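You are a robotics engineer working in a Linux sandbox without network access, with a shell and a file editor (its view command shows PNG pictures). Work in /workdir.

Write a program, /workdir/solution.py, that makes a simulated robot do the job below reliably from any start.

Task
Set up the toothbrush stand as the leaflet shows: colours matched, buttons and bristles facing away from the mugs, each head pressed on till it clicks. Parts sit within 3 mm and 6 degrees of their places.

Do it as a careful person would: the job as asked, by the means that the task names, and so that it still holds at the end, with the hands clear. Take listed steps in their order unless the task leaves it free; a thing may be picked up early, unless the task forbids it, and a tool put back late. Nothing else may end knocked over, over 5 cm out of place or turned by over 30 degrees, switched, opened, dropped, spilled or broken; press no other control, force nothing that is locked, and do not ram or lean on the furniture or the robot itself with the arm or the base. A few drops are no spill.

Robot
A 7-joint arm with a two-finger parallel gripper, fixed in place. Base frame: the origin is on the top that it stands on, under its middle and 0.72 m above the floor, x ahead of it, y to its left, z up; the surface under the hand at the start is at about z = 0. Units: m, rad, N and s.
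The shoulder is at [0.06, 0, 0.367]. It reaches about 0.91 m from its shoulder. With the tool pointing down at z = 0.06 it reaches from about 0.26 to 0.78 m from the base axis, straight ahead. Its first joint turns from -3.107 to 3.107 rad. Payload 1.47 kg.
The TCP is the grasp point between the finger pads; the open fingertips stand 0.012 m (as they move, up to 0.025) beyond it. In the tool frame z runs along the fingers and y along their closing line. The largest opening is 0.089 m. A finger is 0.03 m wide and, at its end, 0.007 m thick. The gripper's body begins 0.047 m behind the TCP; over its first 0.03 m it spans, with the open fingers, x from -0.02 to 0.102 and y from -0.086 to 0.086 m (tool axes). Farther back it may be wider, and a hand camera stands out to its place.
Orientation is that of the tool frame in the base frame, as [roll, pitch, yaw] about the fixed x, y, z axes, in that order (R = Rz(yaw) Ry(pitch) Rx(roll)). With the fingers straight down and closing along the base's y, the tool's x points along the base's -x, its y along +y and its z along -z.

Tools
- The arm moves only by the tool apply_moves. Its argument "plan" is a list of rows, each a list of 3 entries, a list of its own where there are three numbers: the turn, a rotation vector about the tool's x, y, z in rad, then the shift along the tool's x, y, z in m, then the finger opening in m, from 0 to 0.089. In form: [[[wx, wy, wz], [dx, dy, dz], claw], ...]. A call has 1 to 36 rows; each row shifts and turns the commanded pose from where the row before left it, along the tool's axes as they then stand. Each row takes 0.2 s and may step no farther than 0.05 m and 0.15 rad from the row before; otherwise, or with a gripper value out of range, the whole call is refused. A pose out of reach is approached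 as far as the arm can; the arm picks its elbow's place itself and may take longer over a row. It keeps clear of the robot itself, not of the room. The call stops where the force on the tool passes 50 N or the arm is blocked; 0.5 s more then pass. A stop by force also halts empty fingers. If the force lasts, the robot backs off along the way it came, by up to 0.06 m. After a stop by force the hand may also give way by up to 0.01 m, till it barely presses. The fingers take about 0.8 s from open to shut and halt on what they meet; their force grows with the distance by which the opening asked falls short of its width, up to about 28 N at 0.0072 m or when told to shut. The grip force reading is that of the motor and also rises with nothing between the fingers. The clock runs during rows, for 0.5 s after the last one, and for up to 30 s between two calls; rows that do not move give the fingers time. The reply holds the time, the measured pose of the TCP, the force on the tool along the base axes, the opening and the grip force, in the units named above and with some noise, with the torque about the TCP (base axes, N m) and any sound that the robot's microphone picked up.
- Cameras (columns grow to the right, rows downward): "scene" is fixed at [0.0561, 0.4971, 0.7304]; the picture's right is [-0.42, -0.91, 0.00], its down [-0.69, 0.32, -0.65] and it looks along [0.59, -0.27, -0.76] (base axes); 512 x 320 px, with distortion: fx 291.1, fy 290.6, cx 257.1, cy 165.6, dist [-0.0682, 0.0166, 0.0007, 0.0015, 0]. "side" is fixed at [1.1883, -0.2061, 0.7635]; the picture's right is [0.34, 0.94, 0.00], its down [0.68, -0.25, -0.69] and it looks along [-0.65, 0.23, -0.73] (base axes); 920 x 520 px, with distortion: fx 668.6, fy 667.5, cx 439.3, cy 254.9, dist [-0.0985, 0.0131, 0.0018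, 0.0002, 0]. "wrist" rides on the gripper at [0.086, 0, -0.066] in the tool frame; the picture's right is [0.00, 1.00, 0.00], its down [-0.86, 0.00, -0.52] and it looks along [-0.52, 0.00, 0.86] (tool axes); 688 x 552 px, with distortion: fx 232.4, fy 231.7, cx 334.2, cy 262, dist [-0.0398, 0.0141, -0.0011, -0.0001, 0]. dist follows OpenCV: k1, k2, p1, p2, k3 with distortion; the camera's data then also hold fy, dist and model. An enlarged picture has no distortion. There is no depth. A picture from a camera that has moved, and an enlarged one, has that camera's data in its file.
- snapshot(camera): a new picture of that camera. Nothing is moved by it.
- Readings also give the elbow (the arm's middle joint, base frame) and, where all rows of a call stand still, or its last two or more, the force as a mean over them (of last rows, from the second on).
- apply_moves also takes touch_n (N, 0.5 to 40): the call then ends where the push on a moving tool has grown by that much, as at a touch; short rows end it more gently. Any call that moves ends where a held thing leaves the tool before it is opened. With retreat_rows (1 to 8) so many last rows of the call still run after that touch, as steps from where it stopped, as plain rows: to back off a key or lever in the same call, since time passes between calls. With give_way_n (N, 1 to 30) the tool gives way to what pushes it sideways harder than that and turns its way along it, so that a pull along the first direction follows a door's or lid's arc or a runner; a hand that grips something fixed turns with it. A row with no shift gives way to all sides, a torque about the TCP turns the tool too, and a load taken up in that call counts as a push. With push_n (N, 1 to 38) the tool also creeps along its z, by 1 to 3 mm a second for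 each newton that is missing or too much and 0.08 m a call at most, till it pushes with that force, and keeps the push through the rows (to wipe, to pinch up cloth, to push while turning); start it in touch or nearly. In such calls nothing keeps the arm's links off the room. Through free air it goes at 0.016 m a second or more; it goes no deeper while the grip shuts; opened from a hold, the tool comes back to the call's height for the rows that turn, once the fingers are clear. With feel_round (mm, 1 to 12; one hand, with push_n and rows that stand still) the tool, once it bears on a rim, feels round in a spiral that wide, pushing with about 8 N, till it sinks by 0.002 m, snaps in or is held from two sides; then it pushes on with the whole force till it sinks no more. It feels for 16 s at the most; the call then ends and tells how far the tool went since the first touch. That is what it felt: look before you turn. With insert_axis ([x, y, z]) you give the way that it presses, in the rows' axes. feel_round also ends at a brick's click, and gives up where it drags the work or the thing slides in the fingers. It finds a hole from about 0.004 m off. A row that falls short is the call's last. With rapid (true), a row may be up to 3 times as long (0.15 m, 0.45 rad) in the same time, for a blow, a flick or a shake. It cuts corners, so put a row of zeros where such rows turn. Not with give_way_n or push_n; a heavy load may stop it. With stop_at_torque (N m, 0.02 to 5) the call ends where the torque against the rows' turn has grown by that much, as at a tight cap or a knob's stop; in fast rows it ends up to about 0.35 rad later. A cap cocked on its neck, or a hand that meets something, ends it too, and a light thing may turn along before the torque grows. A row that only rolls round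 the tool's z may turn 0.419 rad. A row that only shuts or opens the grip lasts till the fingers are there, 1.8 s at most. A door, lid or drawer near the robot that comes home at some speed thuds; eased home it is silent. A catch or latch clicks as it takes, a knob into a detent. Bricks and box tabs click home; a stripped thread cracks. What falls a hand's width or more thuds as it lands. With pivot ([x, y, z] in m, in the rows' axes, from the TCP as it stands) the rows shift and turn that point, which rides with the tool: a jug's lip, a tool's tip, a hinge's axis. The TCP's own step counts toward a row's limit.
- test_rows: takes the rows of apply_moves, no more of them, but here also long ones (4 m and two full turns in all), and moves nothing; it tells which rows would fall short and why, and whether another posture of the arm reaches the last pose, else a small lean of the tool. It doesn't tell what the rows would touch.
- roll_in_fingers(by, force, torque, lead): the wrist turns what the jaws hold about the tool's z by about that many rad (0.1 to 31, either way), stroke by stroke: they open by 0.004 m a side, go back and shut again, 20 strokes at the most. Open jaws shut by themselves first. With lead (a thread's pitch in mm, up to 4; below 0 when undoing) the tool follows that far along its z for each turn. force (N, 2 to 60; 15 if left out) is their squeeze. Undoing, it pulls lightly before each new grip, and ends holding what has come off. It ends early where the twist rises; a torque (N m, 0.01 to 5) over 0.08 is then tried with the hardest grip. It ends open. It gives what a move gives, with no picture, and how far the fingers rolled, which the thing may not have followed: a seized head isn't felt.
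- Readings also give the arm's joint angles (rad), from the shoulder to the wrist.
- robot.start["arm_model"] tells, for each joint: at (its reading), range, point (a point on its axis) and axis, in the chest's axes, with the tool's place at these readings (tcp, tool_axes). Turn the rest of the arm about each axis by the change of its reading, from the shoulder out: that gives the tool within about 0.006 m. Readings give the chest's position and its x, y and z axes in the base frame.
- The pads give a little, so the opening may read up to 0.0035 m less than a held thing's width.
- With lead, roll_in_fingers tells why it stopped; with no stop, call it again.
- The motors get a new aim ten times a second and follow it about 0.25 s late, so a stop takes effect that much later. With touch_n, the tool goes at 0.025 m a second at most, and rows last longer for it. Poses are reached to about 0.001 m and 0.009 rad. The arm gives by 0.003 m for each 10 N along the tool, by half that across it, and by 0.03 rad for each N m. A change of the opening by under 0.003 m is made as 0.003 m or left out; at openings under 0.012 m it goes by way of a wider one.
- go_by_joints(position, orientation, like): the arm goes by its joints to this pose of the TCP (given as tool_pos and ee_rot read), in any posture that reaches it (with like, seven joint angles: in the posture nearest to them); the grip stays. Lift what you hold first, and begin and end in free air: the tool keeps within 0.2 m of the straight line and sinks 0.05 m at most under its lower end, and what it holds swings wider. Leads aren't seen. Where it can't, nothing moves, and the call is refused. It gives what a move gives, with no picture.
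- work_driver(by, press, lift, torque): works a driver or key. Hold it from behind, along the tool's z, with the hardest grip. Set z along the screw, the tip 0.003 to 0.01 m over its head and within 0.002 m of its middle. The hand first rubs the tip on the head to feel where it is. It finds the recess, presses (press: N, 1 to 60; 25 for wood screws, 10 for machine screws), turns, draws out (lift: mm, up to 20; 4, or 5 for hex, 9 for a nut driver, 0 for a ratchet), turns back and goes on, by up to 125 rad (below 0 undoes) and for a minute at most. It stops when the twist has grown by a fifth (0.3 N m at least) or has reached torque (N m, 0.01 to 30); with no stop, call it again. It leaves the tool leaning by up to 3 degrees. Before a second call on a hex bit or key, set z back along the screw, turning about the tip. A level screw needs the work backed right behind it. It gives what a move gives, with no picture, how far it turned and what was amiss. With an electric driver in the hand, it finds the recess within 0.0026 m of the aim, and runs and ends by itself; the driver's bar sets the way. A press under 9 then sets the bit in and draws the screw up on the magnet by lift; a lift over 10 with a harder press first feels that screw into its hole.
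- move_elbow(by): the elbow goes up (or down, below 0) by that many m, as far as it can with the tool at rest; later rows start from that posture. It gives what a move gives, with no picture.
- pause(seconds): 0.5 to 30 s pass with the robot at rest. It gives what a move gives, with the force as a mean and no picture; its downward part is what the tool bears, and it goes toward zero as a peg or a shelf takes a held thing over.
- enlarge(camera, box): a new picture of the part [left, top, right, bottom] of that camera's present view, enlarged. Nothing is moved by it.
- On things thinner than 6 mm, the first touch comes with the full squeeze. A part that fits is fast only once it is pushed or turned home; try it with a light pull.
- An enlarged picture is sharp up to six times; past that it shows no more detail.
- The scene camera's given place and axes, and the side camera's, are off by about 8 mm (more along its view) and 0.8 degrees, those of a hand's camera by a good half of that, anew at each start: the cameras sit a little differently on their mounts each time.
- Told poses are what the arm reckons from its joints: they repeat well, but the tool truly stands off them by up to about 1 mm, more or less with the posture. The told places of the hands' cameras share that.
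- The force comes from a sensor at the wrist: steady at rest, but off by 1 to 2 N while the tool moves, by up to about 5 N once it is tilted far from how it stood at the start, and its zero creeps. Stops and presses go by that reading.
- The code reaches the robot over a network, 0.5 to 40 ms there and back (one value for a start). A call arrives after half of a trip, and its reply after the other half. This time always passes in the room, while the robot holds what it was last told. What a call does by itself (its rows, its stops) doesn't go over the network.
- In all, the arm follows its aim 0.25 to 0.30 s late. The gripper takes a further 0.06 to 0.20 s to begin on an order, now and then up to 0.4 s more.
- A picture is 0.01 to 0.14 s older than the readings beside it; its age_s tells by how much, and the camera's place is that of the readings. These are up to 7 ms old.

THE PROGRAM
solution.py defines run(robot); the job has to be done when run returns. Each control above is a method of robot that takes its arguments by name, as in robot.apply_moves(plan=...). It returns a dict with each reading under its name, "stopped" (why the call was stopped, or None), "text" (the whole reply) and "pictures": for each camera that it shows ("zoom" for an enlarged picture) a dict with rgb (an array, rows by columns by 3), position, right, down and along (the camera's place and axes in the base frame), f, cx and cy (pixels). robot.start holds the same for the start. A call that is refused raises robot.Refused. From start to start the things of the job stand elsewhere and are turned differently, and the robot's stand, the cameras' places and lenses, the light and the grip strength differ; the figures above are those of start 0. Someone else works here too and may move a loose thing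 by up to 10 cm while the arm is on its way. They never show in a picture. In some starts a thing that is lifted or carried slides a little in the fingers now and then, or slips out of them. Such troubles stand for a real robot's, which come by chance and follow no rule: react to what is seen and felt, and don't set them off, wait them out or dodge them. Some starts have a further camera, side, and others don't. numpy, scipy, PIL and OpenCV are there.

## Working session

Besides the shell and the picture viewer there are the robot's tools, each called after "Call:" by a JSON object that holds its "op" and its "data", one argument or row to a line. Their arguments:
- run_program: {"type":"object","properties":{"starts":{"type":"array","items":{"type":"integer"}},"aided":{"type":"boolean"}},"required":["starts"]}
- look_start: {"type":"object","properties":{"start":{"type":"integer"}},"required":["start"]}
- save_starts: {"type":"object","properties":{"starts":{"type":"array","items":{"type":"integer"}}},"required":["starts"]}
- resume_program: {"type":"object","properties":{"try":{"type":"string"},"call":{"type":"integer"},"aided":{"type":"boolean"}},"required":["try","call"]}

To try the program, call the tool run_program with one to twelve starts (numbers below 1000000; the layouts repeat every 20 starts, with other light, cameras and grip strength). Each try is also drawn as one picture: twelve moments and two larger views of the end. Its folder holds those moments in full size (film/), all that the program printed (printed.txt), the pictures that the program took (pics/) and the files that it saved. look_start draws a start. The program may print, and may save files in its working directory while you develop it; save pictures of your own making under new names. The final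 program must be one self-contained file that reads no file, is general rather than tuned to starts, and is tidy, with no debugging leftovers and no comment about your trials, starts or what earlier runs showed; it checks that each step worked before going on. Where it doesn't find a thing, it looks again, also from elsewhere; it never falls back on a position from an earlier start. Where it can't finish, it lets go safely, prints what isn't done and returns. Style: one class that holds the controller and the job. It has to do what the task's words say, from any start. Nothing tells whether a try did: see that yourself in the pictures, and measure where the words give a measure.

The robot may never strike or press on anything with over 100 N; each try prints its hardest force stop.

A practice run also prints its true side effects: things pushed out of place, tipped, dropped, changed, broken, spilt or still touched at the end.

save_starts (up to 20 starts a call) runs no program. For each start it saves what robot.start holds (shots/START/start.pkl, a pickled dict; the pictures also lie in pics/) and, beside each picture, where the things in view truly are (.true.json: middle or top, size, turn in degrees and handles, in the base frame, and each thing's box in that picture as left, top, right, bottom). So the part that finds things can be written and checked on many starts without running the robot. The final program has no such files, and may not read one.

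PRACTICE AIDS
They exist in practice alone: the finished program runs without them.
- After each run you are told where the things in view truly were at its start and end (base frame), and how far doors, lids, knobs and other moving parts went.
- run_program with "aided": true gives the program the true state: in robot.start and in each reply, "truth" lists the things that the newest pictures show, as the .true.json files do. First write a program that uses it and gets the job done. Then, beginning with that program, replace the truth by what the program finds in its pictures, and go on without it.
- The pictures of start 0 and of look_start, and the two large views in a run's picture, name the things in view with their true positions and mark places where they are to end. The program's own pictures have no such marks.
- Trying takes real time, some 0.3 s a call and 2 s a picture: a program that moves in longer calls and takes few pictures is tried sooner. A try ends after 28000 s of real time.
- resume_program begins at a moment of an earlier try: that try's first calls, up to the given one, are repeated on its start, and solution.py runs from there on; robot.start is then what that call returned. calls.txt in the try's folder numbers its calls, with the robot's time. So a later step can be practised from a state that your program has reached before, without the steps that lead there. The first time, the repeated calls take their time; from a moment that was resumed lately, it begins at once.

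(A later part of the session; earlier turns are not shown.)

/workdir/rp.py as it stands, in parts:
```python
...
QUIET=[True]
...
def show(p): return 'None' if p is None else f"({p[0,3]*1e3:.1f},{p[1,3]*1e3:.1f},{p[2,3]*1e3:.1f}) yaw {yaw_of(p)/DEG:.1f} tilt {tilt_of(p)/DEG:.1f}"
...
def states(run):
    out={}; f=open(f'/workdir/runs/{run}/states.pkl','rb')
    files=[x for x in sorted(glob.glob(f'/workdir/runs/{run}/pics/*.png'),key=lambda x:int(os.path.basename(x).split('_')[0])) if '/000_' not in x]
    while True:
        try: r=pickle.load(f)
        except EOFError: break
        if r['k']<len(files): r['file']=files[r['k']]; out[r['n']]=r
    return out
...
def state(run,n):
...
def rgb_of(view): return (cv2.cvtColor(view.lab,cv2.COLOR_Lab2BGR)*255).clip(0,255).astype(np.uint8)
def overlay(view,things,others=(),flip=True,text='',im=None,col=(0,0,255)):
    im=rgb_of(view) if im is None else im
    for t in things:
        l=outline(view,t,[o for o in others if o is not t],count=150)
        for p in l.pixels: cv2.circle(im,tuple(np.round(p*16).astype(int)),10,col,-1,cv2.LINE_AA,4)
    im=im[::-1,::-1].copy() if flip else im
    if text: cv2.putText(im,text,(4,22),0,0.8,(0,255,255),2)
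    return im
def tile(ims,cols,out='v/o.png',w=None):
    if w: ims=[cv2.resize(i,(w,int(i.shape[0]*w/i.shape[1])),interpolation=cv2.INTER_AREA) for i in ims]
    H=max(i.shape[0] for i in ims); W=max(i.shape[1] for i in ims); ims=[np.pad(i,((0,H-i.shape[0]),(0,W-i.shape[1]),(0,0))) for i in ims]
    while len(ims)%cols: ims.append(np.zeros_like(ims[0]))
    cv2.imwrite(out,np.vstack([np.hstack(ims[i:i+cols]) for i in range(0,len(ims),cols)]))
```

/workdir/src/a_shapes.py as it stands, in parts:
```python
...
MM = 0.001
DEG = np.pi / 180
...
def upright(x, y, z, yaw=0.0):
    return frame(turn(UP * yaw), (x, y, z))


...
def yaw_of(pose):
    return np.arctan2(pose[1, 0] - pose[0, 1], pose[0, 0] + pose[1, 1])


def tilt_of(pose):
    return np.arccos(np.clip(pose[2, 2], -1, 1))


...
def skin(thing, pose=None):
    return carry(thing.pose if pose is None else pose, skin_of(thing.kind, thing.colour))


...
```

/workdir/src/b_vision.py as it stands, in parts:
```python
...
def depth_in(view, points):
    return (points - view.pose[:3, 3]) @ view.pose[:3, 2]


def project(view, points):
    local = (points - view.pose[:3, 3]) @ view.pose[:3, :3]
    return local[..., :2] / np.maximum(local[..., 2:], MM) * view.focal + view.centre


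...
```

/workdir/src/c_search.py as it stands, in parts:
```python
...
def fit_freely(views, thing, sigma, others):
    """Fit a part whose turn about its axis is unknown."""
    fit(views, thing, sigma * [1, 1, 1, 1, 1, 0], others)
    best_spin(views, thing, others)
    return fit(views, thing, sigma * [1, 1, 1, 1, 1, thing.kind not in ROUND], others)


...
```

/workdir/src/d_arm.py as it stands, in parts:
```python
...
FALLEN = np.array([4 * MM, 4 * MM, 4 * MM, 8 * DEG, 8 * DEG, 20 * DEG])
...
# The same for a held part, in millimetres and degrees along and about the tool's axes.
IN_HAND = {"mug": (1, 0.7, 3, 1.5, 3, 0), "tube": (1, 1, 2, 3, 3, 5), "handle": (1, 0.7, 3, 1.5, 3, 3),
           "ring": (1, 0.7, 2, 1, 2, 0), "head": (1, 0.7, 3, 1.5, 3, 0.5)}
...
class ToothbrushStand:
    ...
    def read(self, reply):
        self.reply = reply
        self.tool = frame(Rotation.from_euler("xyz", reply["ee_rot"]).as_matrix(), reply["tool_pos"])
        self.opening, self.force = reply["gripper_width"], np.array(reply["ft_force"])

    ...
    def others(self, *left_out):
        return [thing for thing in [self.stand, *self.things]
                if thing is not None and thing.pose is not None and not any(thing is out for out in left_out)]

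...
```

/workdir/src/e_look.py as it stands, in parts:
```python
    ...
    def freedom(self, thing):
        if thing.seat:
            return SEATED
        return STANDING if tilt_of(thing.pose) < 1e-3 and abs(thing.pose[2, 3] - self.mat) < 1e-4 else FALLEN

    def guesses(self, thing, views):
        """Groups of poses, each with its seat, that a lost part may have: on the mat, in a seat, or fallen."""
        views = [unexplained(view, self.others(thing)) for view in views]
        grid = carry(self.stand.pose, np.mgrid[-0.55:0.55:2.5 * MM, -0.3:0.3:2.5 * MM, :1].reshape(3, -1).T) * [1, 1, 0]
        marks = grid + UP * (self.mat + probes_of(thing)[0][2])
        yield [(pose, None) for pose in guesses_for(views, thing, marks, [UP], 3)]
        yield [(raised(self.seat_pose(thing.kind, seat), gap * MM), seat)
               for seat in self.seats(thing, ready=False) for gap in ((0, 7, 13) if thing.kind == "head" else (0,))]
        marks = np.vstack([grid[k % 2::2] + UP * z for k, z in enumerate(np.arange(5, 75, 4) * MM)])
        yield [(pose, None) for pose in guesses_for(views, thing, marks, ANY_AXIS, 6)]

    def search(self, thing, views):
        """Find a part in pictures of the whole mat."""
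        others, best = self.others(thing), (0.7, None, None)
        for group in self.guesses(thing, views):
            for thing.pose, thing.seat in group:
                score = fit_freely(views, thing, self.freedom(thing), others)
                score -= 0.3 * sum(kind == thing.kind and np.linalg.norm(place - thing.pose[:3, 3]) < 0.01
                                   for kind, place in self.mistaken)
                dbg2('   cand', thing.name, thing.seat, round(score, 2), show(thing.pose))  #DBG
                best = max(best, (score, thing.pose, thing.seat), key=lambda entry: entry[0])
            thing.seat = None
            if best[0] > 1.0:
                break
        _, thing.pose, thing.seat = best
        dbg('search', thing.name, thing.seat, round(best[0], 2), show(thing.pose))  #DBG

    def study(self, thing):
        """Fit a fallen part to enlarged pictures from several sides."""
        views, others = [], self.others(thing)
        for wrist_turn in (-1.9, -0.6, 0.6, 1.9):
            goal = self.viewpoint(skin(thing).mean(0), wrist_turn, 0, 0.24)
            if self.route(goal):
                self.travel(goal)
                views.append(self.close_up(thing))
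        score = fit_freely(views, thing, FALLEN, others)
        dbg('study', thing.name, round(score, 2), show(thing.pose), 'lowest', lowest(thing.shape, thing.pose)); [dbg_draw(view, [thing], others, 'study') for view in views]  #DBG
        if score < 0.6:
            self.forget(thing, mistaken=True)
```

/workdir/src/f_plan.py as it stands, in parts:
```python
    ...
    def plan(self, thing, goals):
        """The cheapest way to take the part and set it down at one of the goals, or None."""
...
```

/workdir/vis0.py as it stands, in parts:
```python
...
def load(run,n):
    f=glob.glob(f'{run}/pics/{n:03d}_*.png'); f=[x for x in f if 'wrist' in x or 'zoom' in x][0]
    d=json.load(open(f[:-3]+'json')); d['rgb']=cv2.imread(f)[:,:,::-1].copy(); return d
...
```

```bash
cd /workdir && cat src/f_plan.py src/z_run.py src/dbg.py
```

```text
    # Planning

    def part(self, kind, colour):
        return next(thing for thing in self.things if (thing.kind, thing.colour) == (kind, colour))

    def beneath(self, thing, seat):
        """The parts that a ring or a head sits on."""
        kinds = {"ring": ("handle",), "head": ("handle", "ring")}.get(thing.kind, ())
        return [self.part(kind, seat) for kind in kinds if seat]

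    def seats(self, thing, ready=True):
        """The seats that a part may go to; with `ready`, only where all beneath it is finished."""
        if thing.seat or thing.kind == "tube":
            return [thing.seat or "cup"]
        taken = [other.seat for other in self.things if other.kind == thing.kind]
        return [seat for seat in ([thing.colour] if thing.colour else self.stand.colour) if seat not in taken
                and all(below.done if ready else below.seat for below in self.beneath(thing, seat))]

    def seat_pose(self, kind, seat):
        if kind == "tube":
            return self.stand.pose @ frame(None, (*CUP, 0))
        pose = self.stand.pose @ frame(None, (ROW[self.stand.colour.index(seat)], PAD_Y * (kind == "mug"), 0))
        handle = self.part("handle", seat)
        if kind in ("ring", "head") and handle.seat:
            pose = handle.pose @ upright(0, 0, 0, yaw_of(pose) - yaw_of(handle.pose))
        return pose @ frame(None, UP * {"ring": SHOULDER, "head": NECK}.get(kind, 0))

    @staticmethod
    def goals(thing, seat, pose):
        """The seat with each pose that the part may have there."""
        return [(seat, pose @ upright(0, 0, 0, spin)) for spin in np.arange(0, 359 * DEG, PERIOD[thing.kind])]

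    def reach_costs(self, poses, rise):
        """For each pose, the arm's strain there and `rise` above, and the places of its joints."""
        _, places, strain = self.postures([*poses, *(raised(pose, rise) for pose in poses)])
        return strain.reshape(2, -1).max(0), places[:len(poses)]

    def room_cost(self, pose, places, opening, points, floor):
        room = min(self.hand_room(pose, opening, points, floor), self.arm_room(places[None], points) - 5 * MM)
        return 3 * max(0, 1 - room / (14 * MM)) ** 2 if room > 2 * MM else np.inf

    def placing(self, thing, grasp, width, goals, cost=0.0, limit=12.0):
        """The cheapest way to set the part down with this grasp at one of the goals, or None."""
        tools, best = np.array([pose @ grasp for _, pose in goals]).reshape(-1, 4, 4), None
        if not len(tools) or tools[:, 2, 2].min() > -0.4:
            return None
        totals, places = self.reach_costs(tools, 0.045)
        start = self.wrist_turn(thing.pose @ grasp)
        for i, ((seat, _), tool) in enumerate(zip(goals, tools)):
            totals[i] += cost + 0.05 * abs(self.wrist_turn(tool) - start)
            if seat and thing.kind in VANTAGE:
                totals[i] += 0.3 - 0.3 * np.cos(heading_of(tool) - yaw_of(self.stand.pose) - VANTAGE[thing.kind])
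        around = {seat: self.obstacles(thing, *self.beneath(thing, seat)) for seat in {seat for seat, _ in goals}}
        for i in np.argsort(totals):
            seat, goal = goals[i]
            if totals[i] < limit and (seat or distance_to(thing.shape, carry(inverse(goal), around[seat])) > 0.015):
                total = totals[i] + self.room_cost(tools[i], places[i], width + 8 * MM, around[seat], self.mat)
                if total < limit:
                    best, limit = SimpleNamespace(thing=thing, grasp=grasp, width=width, seat=seat, goal=goal,
                                                  cost=total), total
        return best

    def plan(self, thing, goals):
        """The cheapest way to take the part and set it down at one of the goals, or None."""
        options = lying_grasps(thing) if is_lying(thing) else upright_grasps(thing.kind, thing.colour)
        costs, grasps, widths = map(np.array, zip(*options))
        picks, points = thing.pose @ grasps, self.obstacles(thing, *self.beneath(thing, thing.seat))
        strain, places = self.reach_costs(picks, 0.06)
        costs = costs + strain + [sum(2 * np.exp(-(np.linalg.norm(turn_between(pick, tried)) / 0.4) ** 2)
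                                      for tried in thing.failed) for pick in picks]
        best, limit, floor = None, 12.0, min(self.mat, lowest(thing.shape, thing.pose))
        for k in np.argsort(costs):
            if costs[k] < limit:
                cost = costs[k] + self.room_cost(picks[k], places[k], widths[k] + 16 * MM, points, floor)
                if cost < limit and (plan := self.placing(thing, grasps[k], widths[k], goals, cost, limit + 0.1)):
                    best, limit = plan, plan.cost - 0.1
        return best

    def plan_seat(self, thing, seats):
        return self.plan(thing, [goal for seat in seats
                                 for goal in self.goals(thing, seat, self.seat_pose(thing.kind, seat))])

    def choose(self, todo):
        """The next move among these parts: the one that is cheap and leaves the others cheap."""
        def outlook(plan):
            thing, before = plan.thing, (plan.thing.pose, plan.thing.seat)
            thing.pose, thing.seat = plan.goal, plan.seat
            rest = [self.plan_seat(other, self.seats(other)) for other in todo if other is not thing]
            thing.pose, thing.seat = before
            return 1.2 * plan.cost + sum(later.cost if later else 12 for later in rest)

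        plans = [self.plan_seat(thing, [seat]) for thing in todo for seat in self.seats(thing)]
        return min(filter(None, plans), key=outlook, default=None)

    def free_spots(self, thing):
        """A few roomy places on the mat, in easy reach."""
        feet = self.floor[abs(np.linalg.norm((self.floor - self.pivots[0])[:, :2], axis=1) - 0.53) < 0.19]
        room = cKDTree(self.obstacles(thing)[:, :2]).query(feet[:, :2])[0]
        scores = (room > 0.035) * (1 + np.minimum(room, 0.07) - 0.1 * np.linalg.norm(feet - thing.pose[:3, 3], axis=1))
        return feet[peaks(scores, feet, 0.045, 6)]

    def goals_aside(self, thing, tilt=0.0):
        """Poses of the part on the free spots, with this tilt and turned every way."""
        hinge = np.cross(thing.pose[:3, 2], UP)
        axes = turn(hinge / (np.linalg.norm(hinge) + 1e-9) * (tilt_of(thing.pose) - tilt)) @ thing.pose[:3, :3]
        rest = frame(axes, -axes @ UP * HEIGHT[thing.kind] / 2)
        rest = raised(rest, -lowest(thing.shape, rest))
        return [(None, upright(*spot, yaw) @ rest) for spot in self.free_spots(thing)
                for yaw in np.arange(0, 360, 15) * DEG]

    def plan_rescue(self, thing):
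        """A way to stand a lying part up, or else to lay it where the hand can come at it better."""
        # A ring that is tipped over half way drops flat by itself.
        plan = self.plan(thing, self.goals_aside(thing, 40 * DEG * (thing.kind == "ring")))
        if plan and plan.cost < 5:
            return plan
        across = [(None, pose) for _, pose in self.goals_aside(thing, tilt_of(thing.pose))
                  if abs(np.cos(np.arctan2(*pose[1::-1, 2]) - self.azimuth(pose))) < 0.8]
        return (thing.tries % 3 == 1 and self.plan(thing, across)) or plan or self.plan(thing, across)

    def plan_aside(self, thing):
        """A way to stand the part on a free spot, facing about as it will have to."""
        return self.plan(thing, [goal for spot in self.free_spots(thing)
                                 for goal in self.goals(thing, None, upright(*spot, yaw_of(self.stand.pose)))]
                         ) or self.plan(thing, self.goals_aside(thing))

    def make_way(self, thing):
        """For a part that can't be set in one move: a move that brings it, or else a neighbour, to a free spot."""
        loose = [other for other in self.others(self.stand) if other.tries < TRIES and not is_lying(other)
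                 and (other is thing or not other.seat)]
        loose.sort(key=lambda other: np.linalg.norm(other.pose[:3, 3] - thing.pose[:3, 3]))
        return next(filter(None, map(self.plan_aside, loose[:3])), None)

    def next_plan(self):
        """Fallen parts are stood up first; then comes the leaflet's earliest unfinished step."""
        left = [thing for thing in self.others(self.stand) if not thing.done and thing.tries < TRIES]
        for thing in filter(is_lying, left):
            if plan := self.plan_rescue(thing):
                return plan
        for kind in ORDER:
            todo = [thing for thing in left if thing.kind == kind and self.seats(thing) and not is_lying(thing)]
            if todo and (plan := self.choose([t for t in todo if t.seat] or todo) or self.make_way(todo[0])):
                return plan
        return next(filter(None, map(self.make_way, filter(is_lying, left))), None)


def run(robot):
    ToothbrushStand(robot).run()

import pickle, time, os
np.set_printoptions(precision=4, suppress=True, linewidth=170)
_S = SimpleNamespace(job=None, n=0, t0=time.time())
def show(p):
    return 'None' if p is None else f"({p[0,3]*1e3:.1f},{p[1,3]*1e3:.1f},{p[2,3]*1e3:.1f}) yaw {yaw_of(p)/DEG:.1f} tilt {tilt_of(p)/DEG:.1f}"
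def _log(*a):
    with open('log.txt', 'a') as f: print(f"[{_S.job.reply['clock'] if _S.job else 0:.0f}|c{_S.n}]", *a, file=f)
def dbg(*a): _log(*a)
def dbg2(*a): _log('  .', *a)
def dbg_reply(job, rows, options):
    _S.job = job; _S.n += 1; r = job.reply
    extra = [l for l in r['text'].split('\n') if l.split(':')[0] not in ('clock','tool_pos','ee_rot','ft_force','moment','gripper_width','gripper_force','joint angles','elbow','chest position','chest axes') and not l.startswith('joints allow')]
    _log('  >', len(rows), options or '', r['tool_pos'], 'F', r['ft_force'], 'w', r['gripper_width'], r['gripper_force'], 'q', np.round(r['joint angles'], 1).tolist(), (r['stopped'] or '').replace('the force on the tool changed by as much as was asked; the commanded pose now lies on the row\'s line, as far along as the tool got','TOUCH'), *[e for e in extra if e != r['stopped'] and not e.startswith('mean force')])
def dbg_view(job, view):
    _S.job = job; _S.n += 1; view.n = _S.n; _S.k = getattr(_S, 'k', -1) + 1
    rec = dict(n=_S.n, k=_S.k, tool=job.tool, mount=job.mount, cor=job.correction, white=job.white, opening=job.opening, in_hand=job.in_hand, clutter=job.clutter if _S.k % 20 == 11 else None,
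               held=None if job.held is None else [t is job.held for t in job.things].index(True), stand=job.stand and job.stand.pose,
               things=[(t.kind, t.colour, t.pose, t.seat, t.done) for t in job.things])
    with open('states.pkl', 'ab') as f: pickle.dump(rec, f)
def dbg_save(name, *items):
    def slim(x):
        if isinstance(x, list): return [slim(y) for y in x]
        if hasattr(x, 'lab'): return SimpleNamespace(told=x.told, tool=x.tool)
        return x
    pickle.dump([slim(i) for i in items], open(name + '.pkl', 'wb'))
def dbg_draw(view, things, others=(), tag=''):
    im = (cv2.cvtColor(view.lab, cv2.COLOR_Lab2BGR) * 255).clip(0, 255).astype(np.uint8)
    for t in things:
        if t.pose is None: continue
        l = outline(view, t, [o for o in others if o is not t], count=110)
        for p in l.pixels: cv2.circle(im, tuple(np.round(p * 16).astype(int)), 10, (0, 0, 255), -1, cv2.LINE_AA, 4)
    im = im[::-1, ::-1].copy(); cv2.putText(im, f'{view.n} {tag}', (4, 20), 0, 0.7, (0, 255, 255), 2)
    cv2.imwrite(f'd{view.n:03d}.jpg', im, [cv2.IMWRITE_JPEG_QUALITY, 88])
def dbg_diff(a, b):
    return f"d{((a[:3,3]-b[:3,3])*1e3).round(1).tolist()} r{(turn_between(b, a)/DEG).round(1).tolist()}"
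def dbg_grasp(g):
    return f"lean {-np.arcsin(g[2,0]):.1f} heading {(np.arctan2(g[1,1],g[0,1])/DEG-90)%360:.0f}"
def resumed(robot, start):
    fake = SimpleNamespace(start=pickle.load(open(f'/workdir/shots/{start}/start.pkl', 'rb')))
    j = ToothbrushStand(fake); j.robot = robot; robot_start = fake.start
    j.read(robot.pause(seconds=0.5)); _S.job = j
    return j
```

```bash
cd /workdir && cat src/g_job.py; cat dry.py; cat rp.py; cat t18.py
```

```text
    # Taking a part

    def check_round(self):
        """Look whether the parts in view are still in their places."""
        view = self.look()
        for thing in self.others(self.stand, self.held):
            others = self.others(thing)
            if is_gone(view, thing, others) and quality([self.close_up(thing)], thing, others) < 0.6:
                self.forget(thing)
                raise Setback(f"the {thing.name} is not where it was")

    def sight(self, thing, closely):
        """Fit a part that is to be taken to an enlarged picture; False if it was far from where it was thought."""
        before, others, sigma = thing.pose, self.others(thing), self.freedom(thing)
        view = self.close_up(thing)
        if closely or sigma is FALLEN:
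            score = fit([view], thing, sigma * np.array([1, 1, 1, 1, 1, thing.kind not in ROUND]) * 0.3, others)
        else:
            score = fit_freely([view], thing, sigma, others)
        spin = yaw_of(inverse(before) @ thing.pose)
        thing.pose = thing.pose @ upright(0, 0, 0, wrap(spin, PERIOD[thing.kind]) - spin)
        dbg('sight', thing.name, round(score, 2), show(thing.pose), dbg_diff(thing.pose, before)); dbg_draw(view, [thing], others, 'sight')  #DBG
        if score < 0.8:
            thing.pose = before
        if score < 0.6 and not closely:
            self.forget(thing, mistaken=True)
            raise Setback(f"the {thing.name} is not where it was")
        return is_near(before, thing.pose, 5 * MM, 6 * DEG)

    @staticmethod
    def above(thing, tool):
        """The tool pose raised till the fingertips are well over the part."""
        tips = carry(tool, [(x, 0, 0.026) for x in (-0.015, 0.015)])[:, 2].min()
        return raised(tool, max(0.045, skin(thing)[:, 2].max() + 0.02 - tips))

    def approach(self, plan):
        """Go above the part and look; False if it stands otherwise than the plan took it to."""
        thing = plan.thing
        self.grip, hover = plan.width + 16 * MM, self.above(thing, thing.pose @ plan.grasp)
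        self.travel(hover)
        self.check_round()
        self.move(hover, step=0.02)
        return self.sight(thing, closely=False)

    def grasp(self, plan):
        """Lower the open fingers round the part and close them."""
        thing = plan.thing
        self.grip, tool = plan.width + 16 * MM, thing.pose @ plan.grasp
        self.move(self.above(thing, tool))
        if self.move(tool, step=4 * MM, touch_n=5) and self.tool[2, 3] > tool[2, 3] + 2.5 * MM:
            thing.failed.append(tool)
            raise Setback(f"the hand met something on its way down to the {thing.name}")
        least = self.tool[2, 3] + MM if self.reply["stopped"] else 0
        self.sight(thing, closely=True)
        tool = thing.pose @ plan.grasp
        tool = raised(tool, max(0, least - tool[2, 3]))
        if least or not is_near(self.tool, tool, MM, 2 * DEG):
            self.move(tool, step=2 * MM)
        self.set_grip(0)
        if not self.holds() or abs(self.opening - plan.width) > 5 * MM:
            thing.failed.append(tool)
            self.set_grip(plan.width + 16 * MM)
            raise Setback(f"the fingers did not close on the {thing.name} as they should")
        self.held, self.in_hand = thing, inverse(self.tool) @ thing.pose
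        if thing.kind == "tube":
            thing.shape = squashed(thing.shape, self.in_hand[1, :3], 0.87)

    def pick(self, plan):
        thing = plan.thing
        self.grasp(plan)
        lift, thing.seat = 0.035 if thing.kind == "head" else 0.022 + ENTRY[thing.kind] * bool(thing.seat), None
        self.move(raised(self.tool, lift), step=6 * MM)
        self.see_load()

    def see_load(self):
        """Measure how the held part sits in the fingers; it may have slid or swung."""
        thing, known = self.held, self.tool @ self.in_hand
        thing.pose = known
        view, others = self.close_up(thing), self.others(thing)
        about = self.tool @ frame(None, (0, 0, fingertip(self.opening) - 8 * MM))
        sigma = np.array(IN_HAND[thing.kind]) * [MM, MM, MM, DEG, DEG, DEG]
        first = fit([view], thing, sigma, others, about, reach=(4 if thing.kind == "tube" else 2) * MM)
        best, best_pose = first, thing.pose if first > 0.7 else known
        for slide, swing in product((0, 4, 8, 14, 21, 28, 35), (0, -6, 6, -13, 13)):
            if best > 1.2 or slide * MM > HEIGHT[thing.kind] * 0.6:
                break
            thing.pose = raised(twisted(known, np.array([0, 0, 0, 0, swing * DEG, 0]), about), -slide * MM)
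            score = fit([view], thing, sigma, others, about)
            if score > max(best, first + 0.2, 0.9):
                best, best_pose = score, thing.pose
        thing.pose = best_pose
        dbg('load', thing.name, round(first, 2), round(best, 2), show(thing.pose), 'change', dbg_diff(inverse(self.tool) @ thing.pose, self.in_hand)); dbg_draw(view, [thing], others, 'load')  #DBG
        self.in_hand = inverse(self.tool) @ thing.pose

    # Setting it down

    def see_seat(self, thing, seat):
        """Fit what takes the part to an enlarged picture."""
        self.stand.pose, thing.pose = self.surveyed, self.tool @ self.in_hand
        if thing.kind in ("ring", "head"):
            target, pose = self.part("handle", seat), self.seat_pose("handle", seat)
            target.pose = pose @ upright(0, 0, 0, yaw_of(target.pose) - yaw_of(pose))
            view = self.look(skin(target)[skin_of("handle", seat)[:, 2] > 0.05])
        else:
            target = self.stand
            view = self.look(skin(target)[np.linalg.norm(skin(target) - thing.pose[:3, 3], axis=1) < 0.13])
        before = target.pose
        score = fit([view], target, STEADY, self.others(target), reach=2.5 * MM)
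        dbg('seat', target.name, round(score, 2), show(target.pose), 'change', dbg_diff(target.pose, before)); dbg_draw(view, [target], self.others(target), 'seat')  #DBG
        if score < 0.3:
            self.doubtful = True
            raise Setback(f"the {target.name} is not where it was")
        if score < 0.8:
            target.pose = before

    def goal_of(self, plan):
        """Where the part is to stand, by the latest fit of its seat."""
        if not plan.seat:
            return plan.goal
        pose = self.seat_pose(plan.thing.kind, plan.seat)
        return pose @ upright(0, 0, 0, yaw_of(plan.goal) - yaw_of(pose))

    def follow_load(self, plan):
        """See the load, and make sure that the hand still has room at the goal."""
        self.see_load()
        thing, grasp = plan.thing, inverse(self.in_hand)
        if plan.seat and not self.placing(thing, grasp, plan.width, [(plan.seat, self.goal_of(plan))]):
            raise Setback(f"the {thing.name} has slid too far in the fingers")

    def put(self, plan):
        """Bring the held part to its goal, feel that it is down, and let go."""
        thing, entry = plan.thing, ENTRY[plan.thing.kind] * bool(plan.seat)
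        threaded = plan.seat and thing.kind in ("ring", "head")

        def tool(height):
            return raised(self.goal_of(plan), height) @ inverse(self.in_hand)

        def gap():
            return (self.tool @ self.in_hand)[2, 3] - self.goal_of(plan)[2, 3]

        self.travel(tool(entry + 0.022))
        self.follow_load(plan)
        for nudge in np.array([(0, 0), (0, 0), (1, 0), (-1, 0), (0, 1), (0, -1)]) * MM:
            self.move(raised(self.tool, max(0, entry + 6 * MM - gap())), raised(tool(0), max(gap(), entry + 6 * MM)),
                      tool(entry + 6 * MM), step=8 * MM)
            if plan.seat:
                self.see_seat(thing, plan.seat)
            self.follow_load(plan)
            aside = self.tool[:3, :2] @ nudge * [1, 1, 0]
            self.move(shifted(tool(entry + 3 * MM), aside), step=2 * MM)
            met = self.move(shifted(tool(entry - 1.5 * MM), aside), step=MM, touch_n=4)
            dbg('entry', dbg_diff(self.tool, tool(entry)))  #DBG
            if not met:
                self.move(shifted(tool(-3 * MM), aside), step=MM, touch_n=6 if threaded else 4)
            dbg('down', dbg_diff(self.tool, tool(0)))  #DBG
            if gap() > 1.5 * MM:
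                self.see_load()
            if not plan.seat or gap() < (entry - 2.5 * MM if threaded else 2.5 * MM):
                break
        else:
            thing.failed.append(self.tool)
            raise Setback(f"the {thing.name} does not go in")
        if plan.seat and thing.kind == "head":
            self.push(thing, tool(0), 16, until=7.5 * MM)
        self.let_go(plan.width)
        thing.seat = plan.seat
        if not plan.seat and tilt_of(plan.goal) < DEG:
            thing.pose = upright(*thing.pose[:2, 3], self.mat, yaw_of(thing.pose))
        self.move(self.above(thing, self.tool), step=0.01)

    def let_go(self, width):
        thing, self.held = self.held, None
        thing.pose, thing.shape = self.tool @ self.in_hand, shape_of(thing.kind, thing.colour)
        self.set_grip(max(self.opening, width) + (16 if thing.kind == "head" else 10) * MM)

    def stroke(self, tool, by):
        """A short vertical move that also brings the hand, which gives under load, back to the line of `tool`."""
        self.move(raised(tool, self.tool[2, 3] - tool[2, 3] + by), step=abs(by) / 1.9)
        dbg('stroke', self.force - self.unloaded, dbg_diff(self.tool, tool))  #DBG
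        return self.force[2] - self.unloaded[2]

    def push(self, head, tool, most, until, ease=True):
        """Push a head down till it clicks, the force reaches `most` or the hand is within `until` of `tool`."""
        force = self.force[2] - self.unloaded[2]
        while force < most and self.tool[2, 3] > tool[2, 3] + until:
            force = self.stroke(tool, -2.5 * MM)
            if "snap" in self.reply["text"] or "click" in self.reply["text"]:
                head.clicked = True
                break
        if ease:
            self.ease(tool)

    def ease(self, tool):
        for _ in range(10):
            force = self.force[2] - self.unloaded[2]
            if force < 4:
                break
            self.stroke(tool, min(4 * MM, 0.5 * MM * force))

    # Finishing it

    def judge(self, thing):
        """Fit a part that is in its seat to an enlarged picture from above."""
        view, others, found = self.close_up(thing), self.others(thing), []
        seat = self.seat_pose(thing.kind, thing.seat)
        home = seat @ upright(0, 0, 0, yaw_of(thing.pose) - yaw_of(seat))
        for thing.pose in (home, raised(home, thing.pose[2, 3] - home[2, 3]), thing.pose):
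            sigma = SEATED * [1, 1, 1, 1, 1, thing.kind not in ROUND]
            found.append((fit([view], thing, sigma, others, reach=3 * MM) - 0.04 * len(found), thing.pose))
        score, thing.pose = max(found, key=lambda entry: entry[0])
        if score < 1 and thing.kind not in ROUND:
            found.append((fit_freely([view], thing, SEATED, others) - 0.15, thing.pose))
            score, thing.pose = max(found, key=lambda entry: entry[0])
        dbg('placed', thing.name, [round(f[0], 2) for f in found], show(thing.pose), dbg_diff(thing.pose, seat)); dbg_draw(view, [thing], others, 'placed')  #DBG
        if score < 0.55:
            self.forget(thing, mistaken=True)
            raise Setback(f"the {thing.name} did not stay in its place")

    def is_in_seat(self, thing):
        if not thing.seat:
            return False
        miss = inverse(self.seat_pose(thing.kind, thing.seat)) @ thing.pose
        if thing.kind == "head":
            return miss[2, 3] < ENTRY["head"]
        return np.linalg.norm(miss[:3, 3]) < 2.7 * MM and tilt_of(miss) < 4 * DEG

    def misturn(self, thing):
        return 0 if thing.kind in ROUND else wrap(yaw_of(thing.pose) - yaw_of(self.stand.pose), PERIOD[thing.kind])

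    def twist(self, plan):
        """Turn a part in its seat to face the right way; a head is pushed down so that its handle stays."""
        thing = plan.thing
        self.grasp(plan)
        tool, angle = self.tool, self.misturn(thing)
        if thing.kind == "head":
            self.push(thing, tool, 10, until=-6 * MM, ease=False)
        tool = twisted(tool, np.r_[0, 0, 0, -UP * angle], frame(None, thing.pose[:3, 3]))
        self.move(*(twisted(tool, np.r_[0, 0, self.tool[2, 3] - tool[2, 3], UP * angle * share],
                            frame(None, thing.pose[:3, 3])) for share in np.linspace(1, 0, 6)[1:]))
        self.ease(tool)
        self.let_go(plan.width)
        self.move(self.above(thing, self.tool), step=0.01)

    def press(self, head):
        """Press a head home with the shut fingertips on its top."""
        seat = self.seat_pose("head", head.seat)
        top = carry(seat, UP * HEIGHT["head"])
        headings = np.arange(0, 360, 30) * DEG
        tools = [frame(pointing(yaw_of(seat) + heading, 0), top + UP * (fingertip(0) + MM)) for heading in headings]
        costs = self.reach_costs(tools, 0.04)[0] + np.cos(headings) ** 2 + [
            0.1 * abs(self.wrist_turn(tool) - self.wrist_turn(self.tool)) for tool in tools]
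        tool, gap = tools[np.argmin(costs)], head.pose[2, 3] - seat[2, 3]
        self.grip = 0
        self.travel(raised(tool, gap + 0.015))
        self.move(raised(tool, gap + 5 * MM), step=5 * MM)
        if not self.move(raised(tool, -3 * MM), step=MM, touch_n=3):
            self.forget(head)
            raise Setback("the head is not on its handle")
        self.push(head, tool, 43, until=-4 * MM)
        head.pose = raised(head.pose, self.tool[2, 3] - tool[2, 3] - gap)
        head.clicked |= self.tool[2, 3] - tool[2, 3] < 2 * MM
        self.move(raised(self.tool, 0.01), step=4 * MM)
        self.grip = 0.04
        self.move(raised(self.tool, 0.015))

    def finish(self, plan):
        """From above a part in its seat: look, then turn or press it till it is right."""
        thing = plan.thing
        for allowed in np.array([3, 3, 3.5, 4, 4.5]) * DEG:
            self.judge(thing)
            if not self.is_in_seat(thing):
                return
            if abs(self.misturn(thing)) > allowed + DEG * thing.clicked:
                self.twist(plan)
            elif thing.kind == "head" and not thing.clicked:
                self.press(thing)
            else:
                thing.done = True
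                dbg('RESULT', thing.name, thing.seat)  #DBG
                return

    # The job

    def carry_out(self, plan):
        thing = plan.thing
        dbg('PLAN', thing.name, plan.seat, round(plan.cost, 1), dbg_grasp(plan.grasp), show(plan.goal))  #DBG
        thing.tries += 1
        if not self.approach(plan):
            return
        if not self.is_in_seat(thing):
            self.pick(plan)
            self.put(plan)
        if thing.seat:
            self.finish(plan)
        else:
            self.sight(thing, closely=False)

    def free_hand(self, at_once):
        """Stand what the hand holds on a free spot, or `at_once` on what is under it, and go straight up."""
        thing = self.held
        if thing and not self.holds():
            self.let_go(GRIPS[thing.kind][0] * MM)
            self.forget(thing)
            self.robot.pause(seconds=3)
        elif thing and thing.seat:
            self.let_go(self.opening)
        elif thing:
            thing.pose = self.tool @ self.in_hand
            plan = not at_once and self.placing(thing, inverse(self.in_hand), self.opening, self.goals_aside(thing))
            if plan:
                self.move(raised(self.tool, ENTRY[thing.kind] + 5 * MM), step=4 * MM)
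                self.put(plan)
            else:
                self.move(raised(self.tool, -0.25), step=3 * MM, touch_n=4)
                self.let_go(self.opening)
                self.forget(thing)
        self.move(raised(self.tool, np.clip(0.3 - self.tool[2, 3], 0, 0.1)), step=0.01)

    def work(self):
        """Make move after move till a last look over everything shows nothing left to do."""
        setbacks, checked = 0, False
        while setbacks < 6:
            try:
                if setbacks:
                    self.free_hand(at_once=setbacks > 1)
                if self.doubtful or any(thing.pose is None and thing.tries < TRIES for thing in self.things):
                    self.doubtful = False
                    self.look_over()
                setbacks = 0
                if plan := self.next_plan():
                    checked = False
                    self.carry_out(plan)
                elif checked:
                    return
                else:
                    checked = self.doubtful = True
            except Setback as setback:
                print(setback)
                dbg('SETBACK', setback)  #DBG
                setbacks += 1
        raise RuntimeError("too many setbacks in a row")

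    def run(self):
        try:
            self.survey()
            self.work()
        except (RuntimeError, Setback, self.robot.Refused) as error:
            print(f"Stopping: {error}")
            with suppress(Setback, self.robot.Refused):
                self.free_hand(at_once=True)
        left = [thing.name for thing in self.things if not thing.done] if self.things else ["all of it"]
        print(f"Not done: {', '.join(left)}" if left else "The stand is set up.")

import sys,pickle,time
src=''.join(open(f).read() for f in sorted(__import__('glob').glob('/workdir/src/[a-y]_*.py')))
exec(''.join(l for l in src.splitlines(True) if '#DBG' not in l))
np.set_printoptions(precision=2,suppress=True,linewidth=160)
L=pickle.load(open('layouts.pkl','rb'))
def job(s):
    r=SimpleNamespace(start=pickle.load(open(f'shots/{s}/start.pkl','rb')))
    j=ToothbrushStand(r); st,things=L[s]
    j.stand=new_thing('stand',COLOURS,st); j.things=[new_thing(*t) for t in things]
    j.clutter=carry(st,[(x,0.21+z*0.5,z-0.026) for x in np.arange(-0.26,0.2,0.012) for z in np.arange(0,0.29,0.012)])
    j.tool=j.viewpoint(st[:3,3],0,0,0.35)
    return j
if __name__=='__main__':
  for s in map(int,sys.argv[1:]):
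    j=job(s); t0=time.time(); out=[]
    feet=np.array([t.pose[:3,3] for t in j.others()]); grid=np.mgrid[-1:1:0.015,-1:1:0.015].reshape(2,-1).T; e=ConvexHull(feet[:,:2]).equations
    grid=grid[(grid@e[:,:2].T+e[:,2]).max(1)<0]; j.floor=np.c_[grid,np.full(len(grid),j.mat)]
    for kind in ('mug','tube','handle','ring','head'):
        while todo:=[t for t in j.things if t.kind==kind and not t.done and t.tries<4]:
            p=j.choose(todo) or j.make_way(todo[0])
            if not p:
                out.append(f'!!NO PLAN {[(t.name,t.pose[:2,3].round(2).tolist()) for t in todo]}')
                for t in todo: t.seat,t.pose=list(j.seats(t).items())[0]; t.done=True
                break
            t=p.thing; g=t.pose@p.grasp; t.tries+=1
            lean=-np.arcsin(p.grasp[2,0]); msg=f'{t.kind[:2]}{(t.colour or p.seat or "-")[0]}{"" if p.seat else " ASIDE"} c{p.cost:.1f} l{lean:.1f} h{(np.arctan2(p.grasp[1,1],p.grasp[0,1])/DEG-90)%360:.0f}'
            j.grip=j.opening=p.width+.016
            h=j.above(t,g); r=j.route(h); msg+='' if r else ' !ROUTE1'
            j.held=t; j.in_hand=inverse(p.grasp); j.opening=p.width
            j.tool=raised(g,0.035 if kind=='head' else 0.022); h=raised(p.goal@p.grasp,ENTRY[kind]+0.022); r=j.route(h); msg+='' if r else ' !ROUTE2'
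            j.held=None; t.pose=p.goal; t.done=bool(p.seat); t.seat=p.seat; j.tool=j.above(t,p.goal@p.grasp)
            if p.cost>0.9 or '!' in msg or t.kind=='head' or not p.seat: out.append(msg)
    print(s,f'{time.time()-t0:.0f}s',' | '.join(out),flush=True)
import json,glob,time,sys,pickle,os,re,functools
_src=''.join(open(f).read()+'\n' for f in sorted(glob.glob('/workdir/src/[a-z]_*.py')))
exec(compile(_src,'src','exec'))
np.set_printoptions(precision=4,suppress=True,linewidth=170)
QUIET=[True]
def dbg(*a):
    if not QUIET[0]: print(*a)
def dbg2(*a):
    if QUIET[0] is None: print('  .',*a)
def dbg_draw(*a,**k): pass
def dbg_view(*a): pass
def dbg_reply(*a): pass
def dbg_diff(a,b): return f"d{((a[:3,3]-b[:3,3])*1e3).round(1).tolist()} r{(turn_between(b,a)/DEG).round(1).tolist()}"
def dbg_grasp(g): return f"lean {-np.arcsin(g[2,0]):.1f} heading {(np.arctan2(g[1,1],g[0,1])/DEG-90)%360:.0f}"
def show(p): return 'None' if p is None else f"({p[0,3]*1e3:.1f},{p[1,3]*1e3:.1f},{p[2,3]*1e3:.1f}) yaw {yaw_of(p)/DEG:.1f} tilt {tilt_of(p)/DEG:.1f}"
@functools.lru_cache(None)
def states(run):
    out={}; f=open(f'/workdir/runs/{run}/states.pkl','rb')
    files=[x for x in sorted(glob.glob(f'/workdir/runs/{run}/pics/*.png'),key=lambda x:int(os.path.basename(x).split('_')[0])) if '/000_' not in x]
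    while True:
        try: r=pickle.load(f)
        except EOFError: break
        if r['k']<len(files): r['file']=files[r['k']]; out[r['n']]=r
    return out
def loadpic(f):
    d=json.load(open(f[:-3]+'json')); d['rgb']=cv2.imread(f)[:,:,::-1].copy(); return d
def state(run,n):
    r=states(run)[n]; j=ToothbrushStand.__new__(ToothbrushStand)
    j.tool,j.mount,j.correction,j.white,j.opening,j.in_hand=r['tool'],r['mount'],r['cor'],r['white'],r['opening'],r['in_hand']
    j.mat=8*MM; j.grip=0; j.reply={'gripper_force':28,'stopped':None}; j.clutter=np.empty((0,3))
    j.stand=new_thing('stand',COLOURS,r['stand']); j.things=[]
    for k,c,p,s,d in r['things']:
        t=new_thing(k,c,p); t.seat,t.done=s,d; j.things.append(t)
    j.surveyed=r['stand']; j.mistaken=[]; j.floor=np.empty((0,3)); j.held=None if r['held'] is None else j.things[r['held']]
    v=make_view(loadpic(r['file']),j.white); v.pose=v.told@j.correction; v.n=n
    v.hand=[SimpleNamespace(pose=j.tool,shape=hand_shape(round(j.opening,3)))]
    j.look=lambda at=None: v
    return j,v
def loglines(run,word):
    for l in open(f'/workdir/runs/{run}/log.txt'):
        m=re.match(r'\[\d+\|c(\d+)\] '+word+r' (.*)',l)
        if m: yield int(m[1]),m[2]
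def rgb_of(view): return (cv2.cvtColor(view.lab,cv2.COLOR_Lab2BGR)*255).clip(0,255).astype(np.uint8)
def overlay(view,things,others=(),flip=True,text='',im=None,col=(0,0,255)):
    im=rgb_of(view) if im is None else im
    for t in things:
        l=outline(view,t,[o for o in others if o is not t],count=150)
        for p in l.pixels: cv2.circle(im,tuple(np.round(p*16).astype(int)),10,col,-1,cv2.LINE_AA,4)
    im=im[::-1,::-1].copy() if flip else im
    if text: cv2.putText(im,text,(4,22),0,0.8,(0,255,255),2)
    return im
def tile(ims,cols,out='v/o.png',w=None):
    if w: ims=[cv2.resize(i,(w,int(i.shape[0]*w/i.shape[1])),interpolation=cv2.INTER_AREA) for i in ims]
    H=max(i.shape[0] for i in ims); W=max(i.shape[1] for i in ims); ims=[np.pad(i,((0,H-i.shape[0]),(0,W-i.shape[1]),(0,0))) for i in ims]
    while len(ims)%cols: ims.append(np.zeros_like(ims[0]))
    cv2.imwrite(out,np.vstack([np.hstack(ims[i:i+cols]) for i in range(0,len(ims),cols)]))
# survey searches replayed
from rp import *
import rp
L=pickle.load(open('layouts.pkl','rb'))
for s in map(int,sys.argv[1:]):
    run=f'011_start{s}'; S=states(run); n0=min(n for n,r in S.items() if r['things'])
    j,_=state(run,n0); cor=j.correction; wide=[]
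    for n,r in S.items():
        if n<n0 and 'zoom' not in r['file']:
            _,v=state(run,n); v.pose=v.told@cor; wide.append(v)
    for t in j.things: t.pose=None
    t0=time.time(); out=[]
    for t in j.things:
        j.search(t,wide)
        if t.pose is None: out.append(f'{t.name} NONE'); continue
        tr=min((p for k,c,p in L[s%20][1] if k==t.kind and (c==t.colour or not t.colour)),key=lambda p:np.linalg.norm(p[:2,3]-t.pose[:2,3]))
        e=np.linalg.norm(tr[:3,3]-t.pose[:3,3])*1e3
        out.append(f"{t.kind[:2]} {quality(wide,t,j.others(t)):.2f}"+(f' !e{e:.0f}' if e>2.5 else '')+(' FALLEN' if j.freedom(t) is FALLEN else ''))
    print(s,len(wide),f'{time.time()-t0:.0f}s',', '.join(out),flush=True)
```

```bash
cd /workdir && python3 - <<'E'
import re
p='src/e_look.py'; s=open(p).read()
s=s.replace("""                score = fit_freely(views, thing, self.freedom(thing), others)
                score -= 0.3""","""                sigma = self.freedom(thing)
                score = fit_freely(views, thing, sigma, others) + 0.15 * (sigma is not FALLEN)
                score -= 0.3""")
s=s.replace("others, best = self.others(thing), (0.7, None, None)","others, best = self.others(thing), (0.75, None, None)")
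s=s.replace("            if best[0] > 1.0:\n                break\n        _, thing.pose","            if best[0] > 1.05:\n                break\n        _, thing.pose")
open(p,'w').write(s)
p='src/d_arm.py'; s=open(p).read()
s=s.replace('"tube": (1, 1, 2, 3, 3, 5)','"tube": (1, 1, 2, 3, 3, 1)')
open(p,'w').write(s)
E
python3 t18.py 1 4 0 2
```

```text
1 7 16s mu 1.81, mu 1.33, mu 1.80, mu 1.76, ha 1.49, ha 1.29, ha 1.56, ha 1.50, ri 1.84, ri 1.47, ri 1.84, ri 1.77, tu 1.36, he 1.36, he 1.31, he 1.24, he 1.00
4 7 22s mu 1.52, mu 1.31, mu 1.52, mu 1.68, ha 1.33, ha 1.22, ha 1.48, ha 1.36, ri 1.84, ri 1.40, ri 1.81, ri 1.62, tu 1.21, he 1.09, he 1.08, he 1.07, he 1.04 !e3 FALLEN
0 7 17s mu 1.69, mu 1.55, mu 1.78, mu 1.66, ha 1.56, ha 1.46 !e3, ha 1.65, ha 1.54 !e3, ri 1.86, ri 1.66, ri 1.85, ri 1.68, tu 1.39, he 1.48, he 1.45, he 1.40, he 1.15
2 7 16s mu 1.72, mu 1.48, mu 1.77, mu 1.73, ha 1.60, ha 1.33, ha 1.61, ha 1.40, ri 1.82, ri 1.56, ri 1.75, ri 1.70, tu 1.52, he 1.30, he 1.41, he 1.30, he 1.12
```

View /workdir/start0/pics/000_side.png

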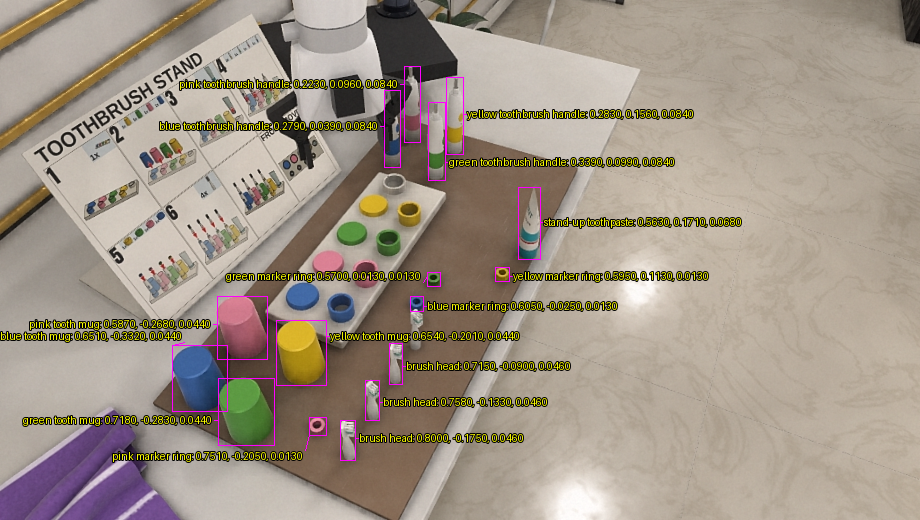

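```bash
cd /workdir && cat > t19.py <<'E'
from rp import *
import rp
L=pickle.load(open('layouts.pkl','rb'))
s=int(sys.argv[1])
run=f'011_start{s}'; S=states(run); n0=min(n for n,r in S.items() if r['things'])
j,_=state(run,n0); cor=j.correction; wide=[]
for n,r in S.items():
    if n<n0 and 'zoom' not in r['file']:
        _,v=state(run,n); v.pose=v.told@cor; wide.append(v)
for t in j.things: t.pose=None
for t in j.things:
    if t is j.things[-1]: QUIET[0]=None
    j.search(t,wide)
print([show(p) for k,c,p in L[s%20][1] if k=='head'])
t=j.things[-1]
ims=[]
for v in wide:
    im=overlay(v,[t],j.others(t),flip=False); c=project(v,skin(t).mean(0)).astype(int)
    im=np.pad(im,((80,80),(80,80),(0,0))); c=np.clip(c,0,v.size)
    ims.append(cv2.resize(im[c[1]+20:c[1]+140,c[0]+20:c[0]+140],None,fx=3,fy=3,interpolation=cv2.INTER_CUBIC)[::-1,::-1])
tile(ims,4)
E
python3 t19.py 4
```

```text
  .    cand head None 1.01 (801.0,-104.4,8.0) yaw 159.9 tilt 0.0
  .    cand head None 0.19 (173.3,230.1,8.0) yaw -56.6 tilt 0.0
  .    cand head None 0.41 (413.9,354.8,8.0) yaw 33.3 tilt 0.0
  .    cand head None 1.04 (801.3,-104.2,6.0) yaw 154.8 tilt 0.5
  .    cand head None 0.54 (738.2,-360.7,42.7) yaw 114.2 tilt 93.4
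  .    cand head None 0.28 (785.8,-97.9,27.1) yaw 30.3 tilt 94.3
  .    cand head None 0.27 (798.9,-99.3,15.4) yaw 154.0 tilt 99.9
  .    cand head None 0.5 (732.2,-338.6,45.6) yaw 106.1 tilt 93.4
  .    cand head None 1.02 (801.4,-104.2,5.8) yaw 152.8 tilt 0.5
search head None 1.04 (801.3,-104.2,6.0) yaw 154.8 tilt 0.5
['(672.2,21.8,8.0) yaw 118.0 tilt 0.0', '(714.6,-20.6,8.0) yaw 149.0 tilt 0.0', '(757.1,-63.0,8.0) yaw 121.0 tilt 0.0', '(799.5,-105.5,8.0) yaw 156.0 tilt 0.0']
```

View /workdir/v/o.png

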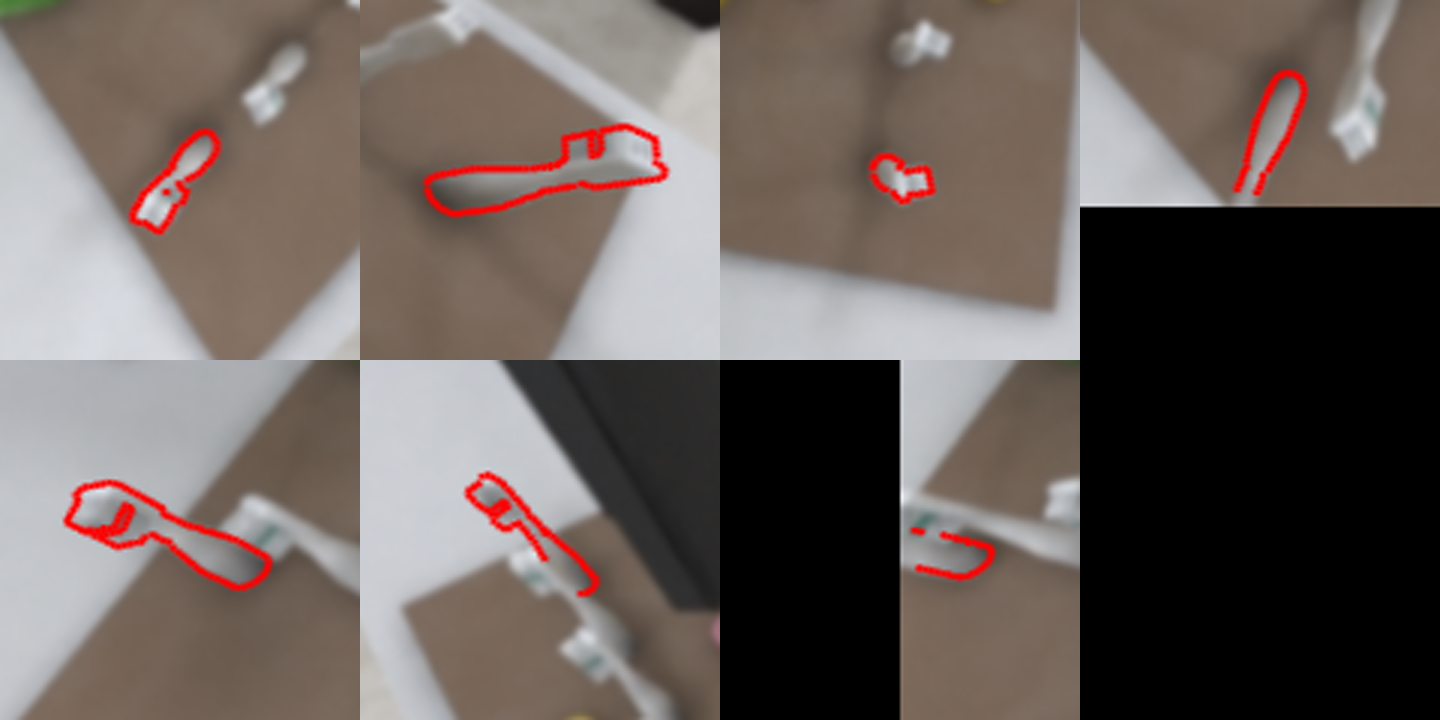

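```bash
cd /workdir && python3 - <<'E'
p='src/e_look.py'; s=open(p).read()
s=s.replace("""                sigma = self.freedom(thing)
                score = fit_freely(views, thing, sigma, others) + 0.15 * (sigma is not FALLEN)
                score -= 0.3""","""                score = fit_freely(views, thing, self.freedom(thing), others)
                self.settle(thing)
                score += 0.15 * (self.freedom(thing) is not FALLEN)
                score -= 0.3""")
s=s.replace("""    def guesses(self, thing, views):""","""    def settle(self, thing):
        \"\"\"A part that is about upright on the mat stands on it.\"\"\"
        if not thing.seat and tilt_of(thing.pose) < 6 * DEG and abs(thing.pose[2, 3] - self.mat) < 4.5 * MM:
            thing.pose = upright(*thing.pose[:2, 3], self.mat, yaw_of(thing.pose))

    def guesses(self, thing, views):""")
s=s.replace("""        score = fit_freely(views, thing, FALLEN, others)
""","""        score = fit_freely(views, thing, FALLEN, others)
        self.settle(thing)
""")
open(p,'w').write(s)
p='src/g_job.py'; s=open(p).read()
s=s.replace("""        if not plan.seat and tilt_of(plan.goal) < DEG:
            thing.pose = upright(*thing.pose[:2, 3], self.mat, yaw_of(thing.pose))
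""","""        self.settle(thing)
""")
open(p,'w').write(s)
E
cat > t20.py <<'E'
# robot's base block in the survey pictures
from rp import *
ims=[]
for s in (0,4,5,7):
    run=f'011_start{s}'; S=states(run); n0=min(n for n,r in S.items() if r['things'])
    j,_=state(run,n0); cor=j.correction
    best=None
    for n,r in S.items():
        if n<n0 and 'zoom' not in r['file']:
            _,v=state(run,n); v.pose=v.told@cor
            c=project(v,np.array([[0.1,0.05,0.1]]))[0]; d=np.linalg.norm(c-v.size/2)
            if best is None or d<best[0]: best=(d,v)
    v=best[1]; im=rgb_of(v)
    for z,col in ((0.0,(0,255,0)),(0.1,(0,0,255))):
        for x in np.arange(-0.2,0.21,0.05):
            for y in np.arange(-0.2,0.21,0.05):
                P=np.array([[x,y,z]])
                if depth_in(v,P)[0]>0.05: cv2.circle(im,tuple(project(v,P)[0].astype(int)),3 if abs(x)+abs(y)<1e-6 else 1,col,-1)
    ims.append(im)
tile(ims,2)
E
python3 t20.py
```

```text
(no output)
```

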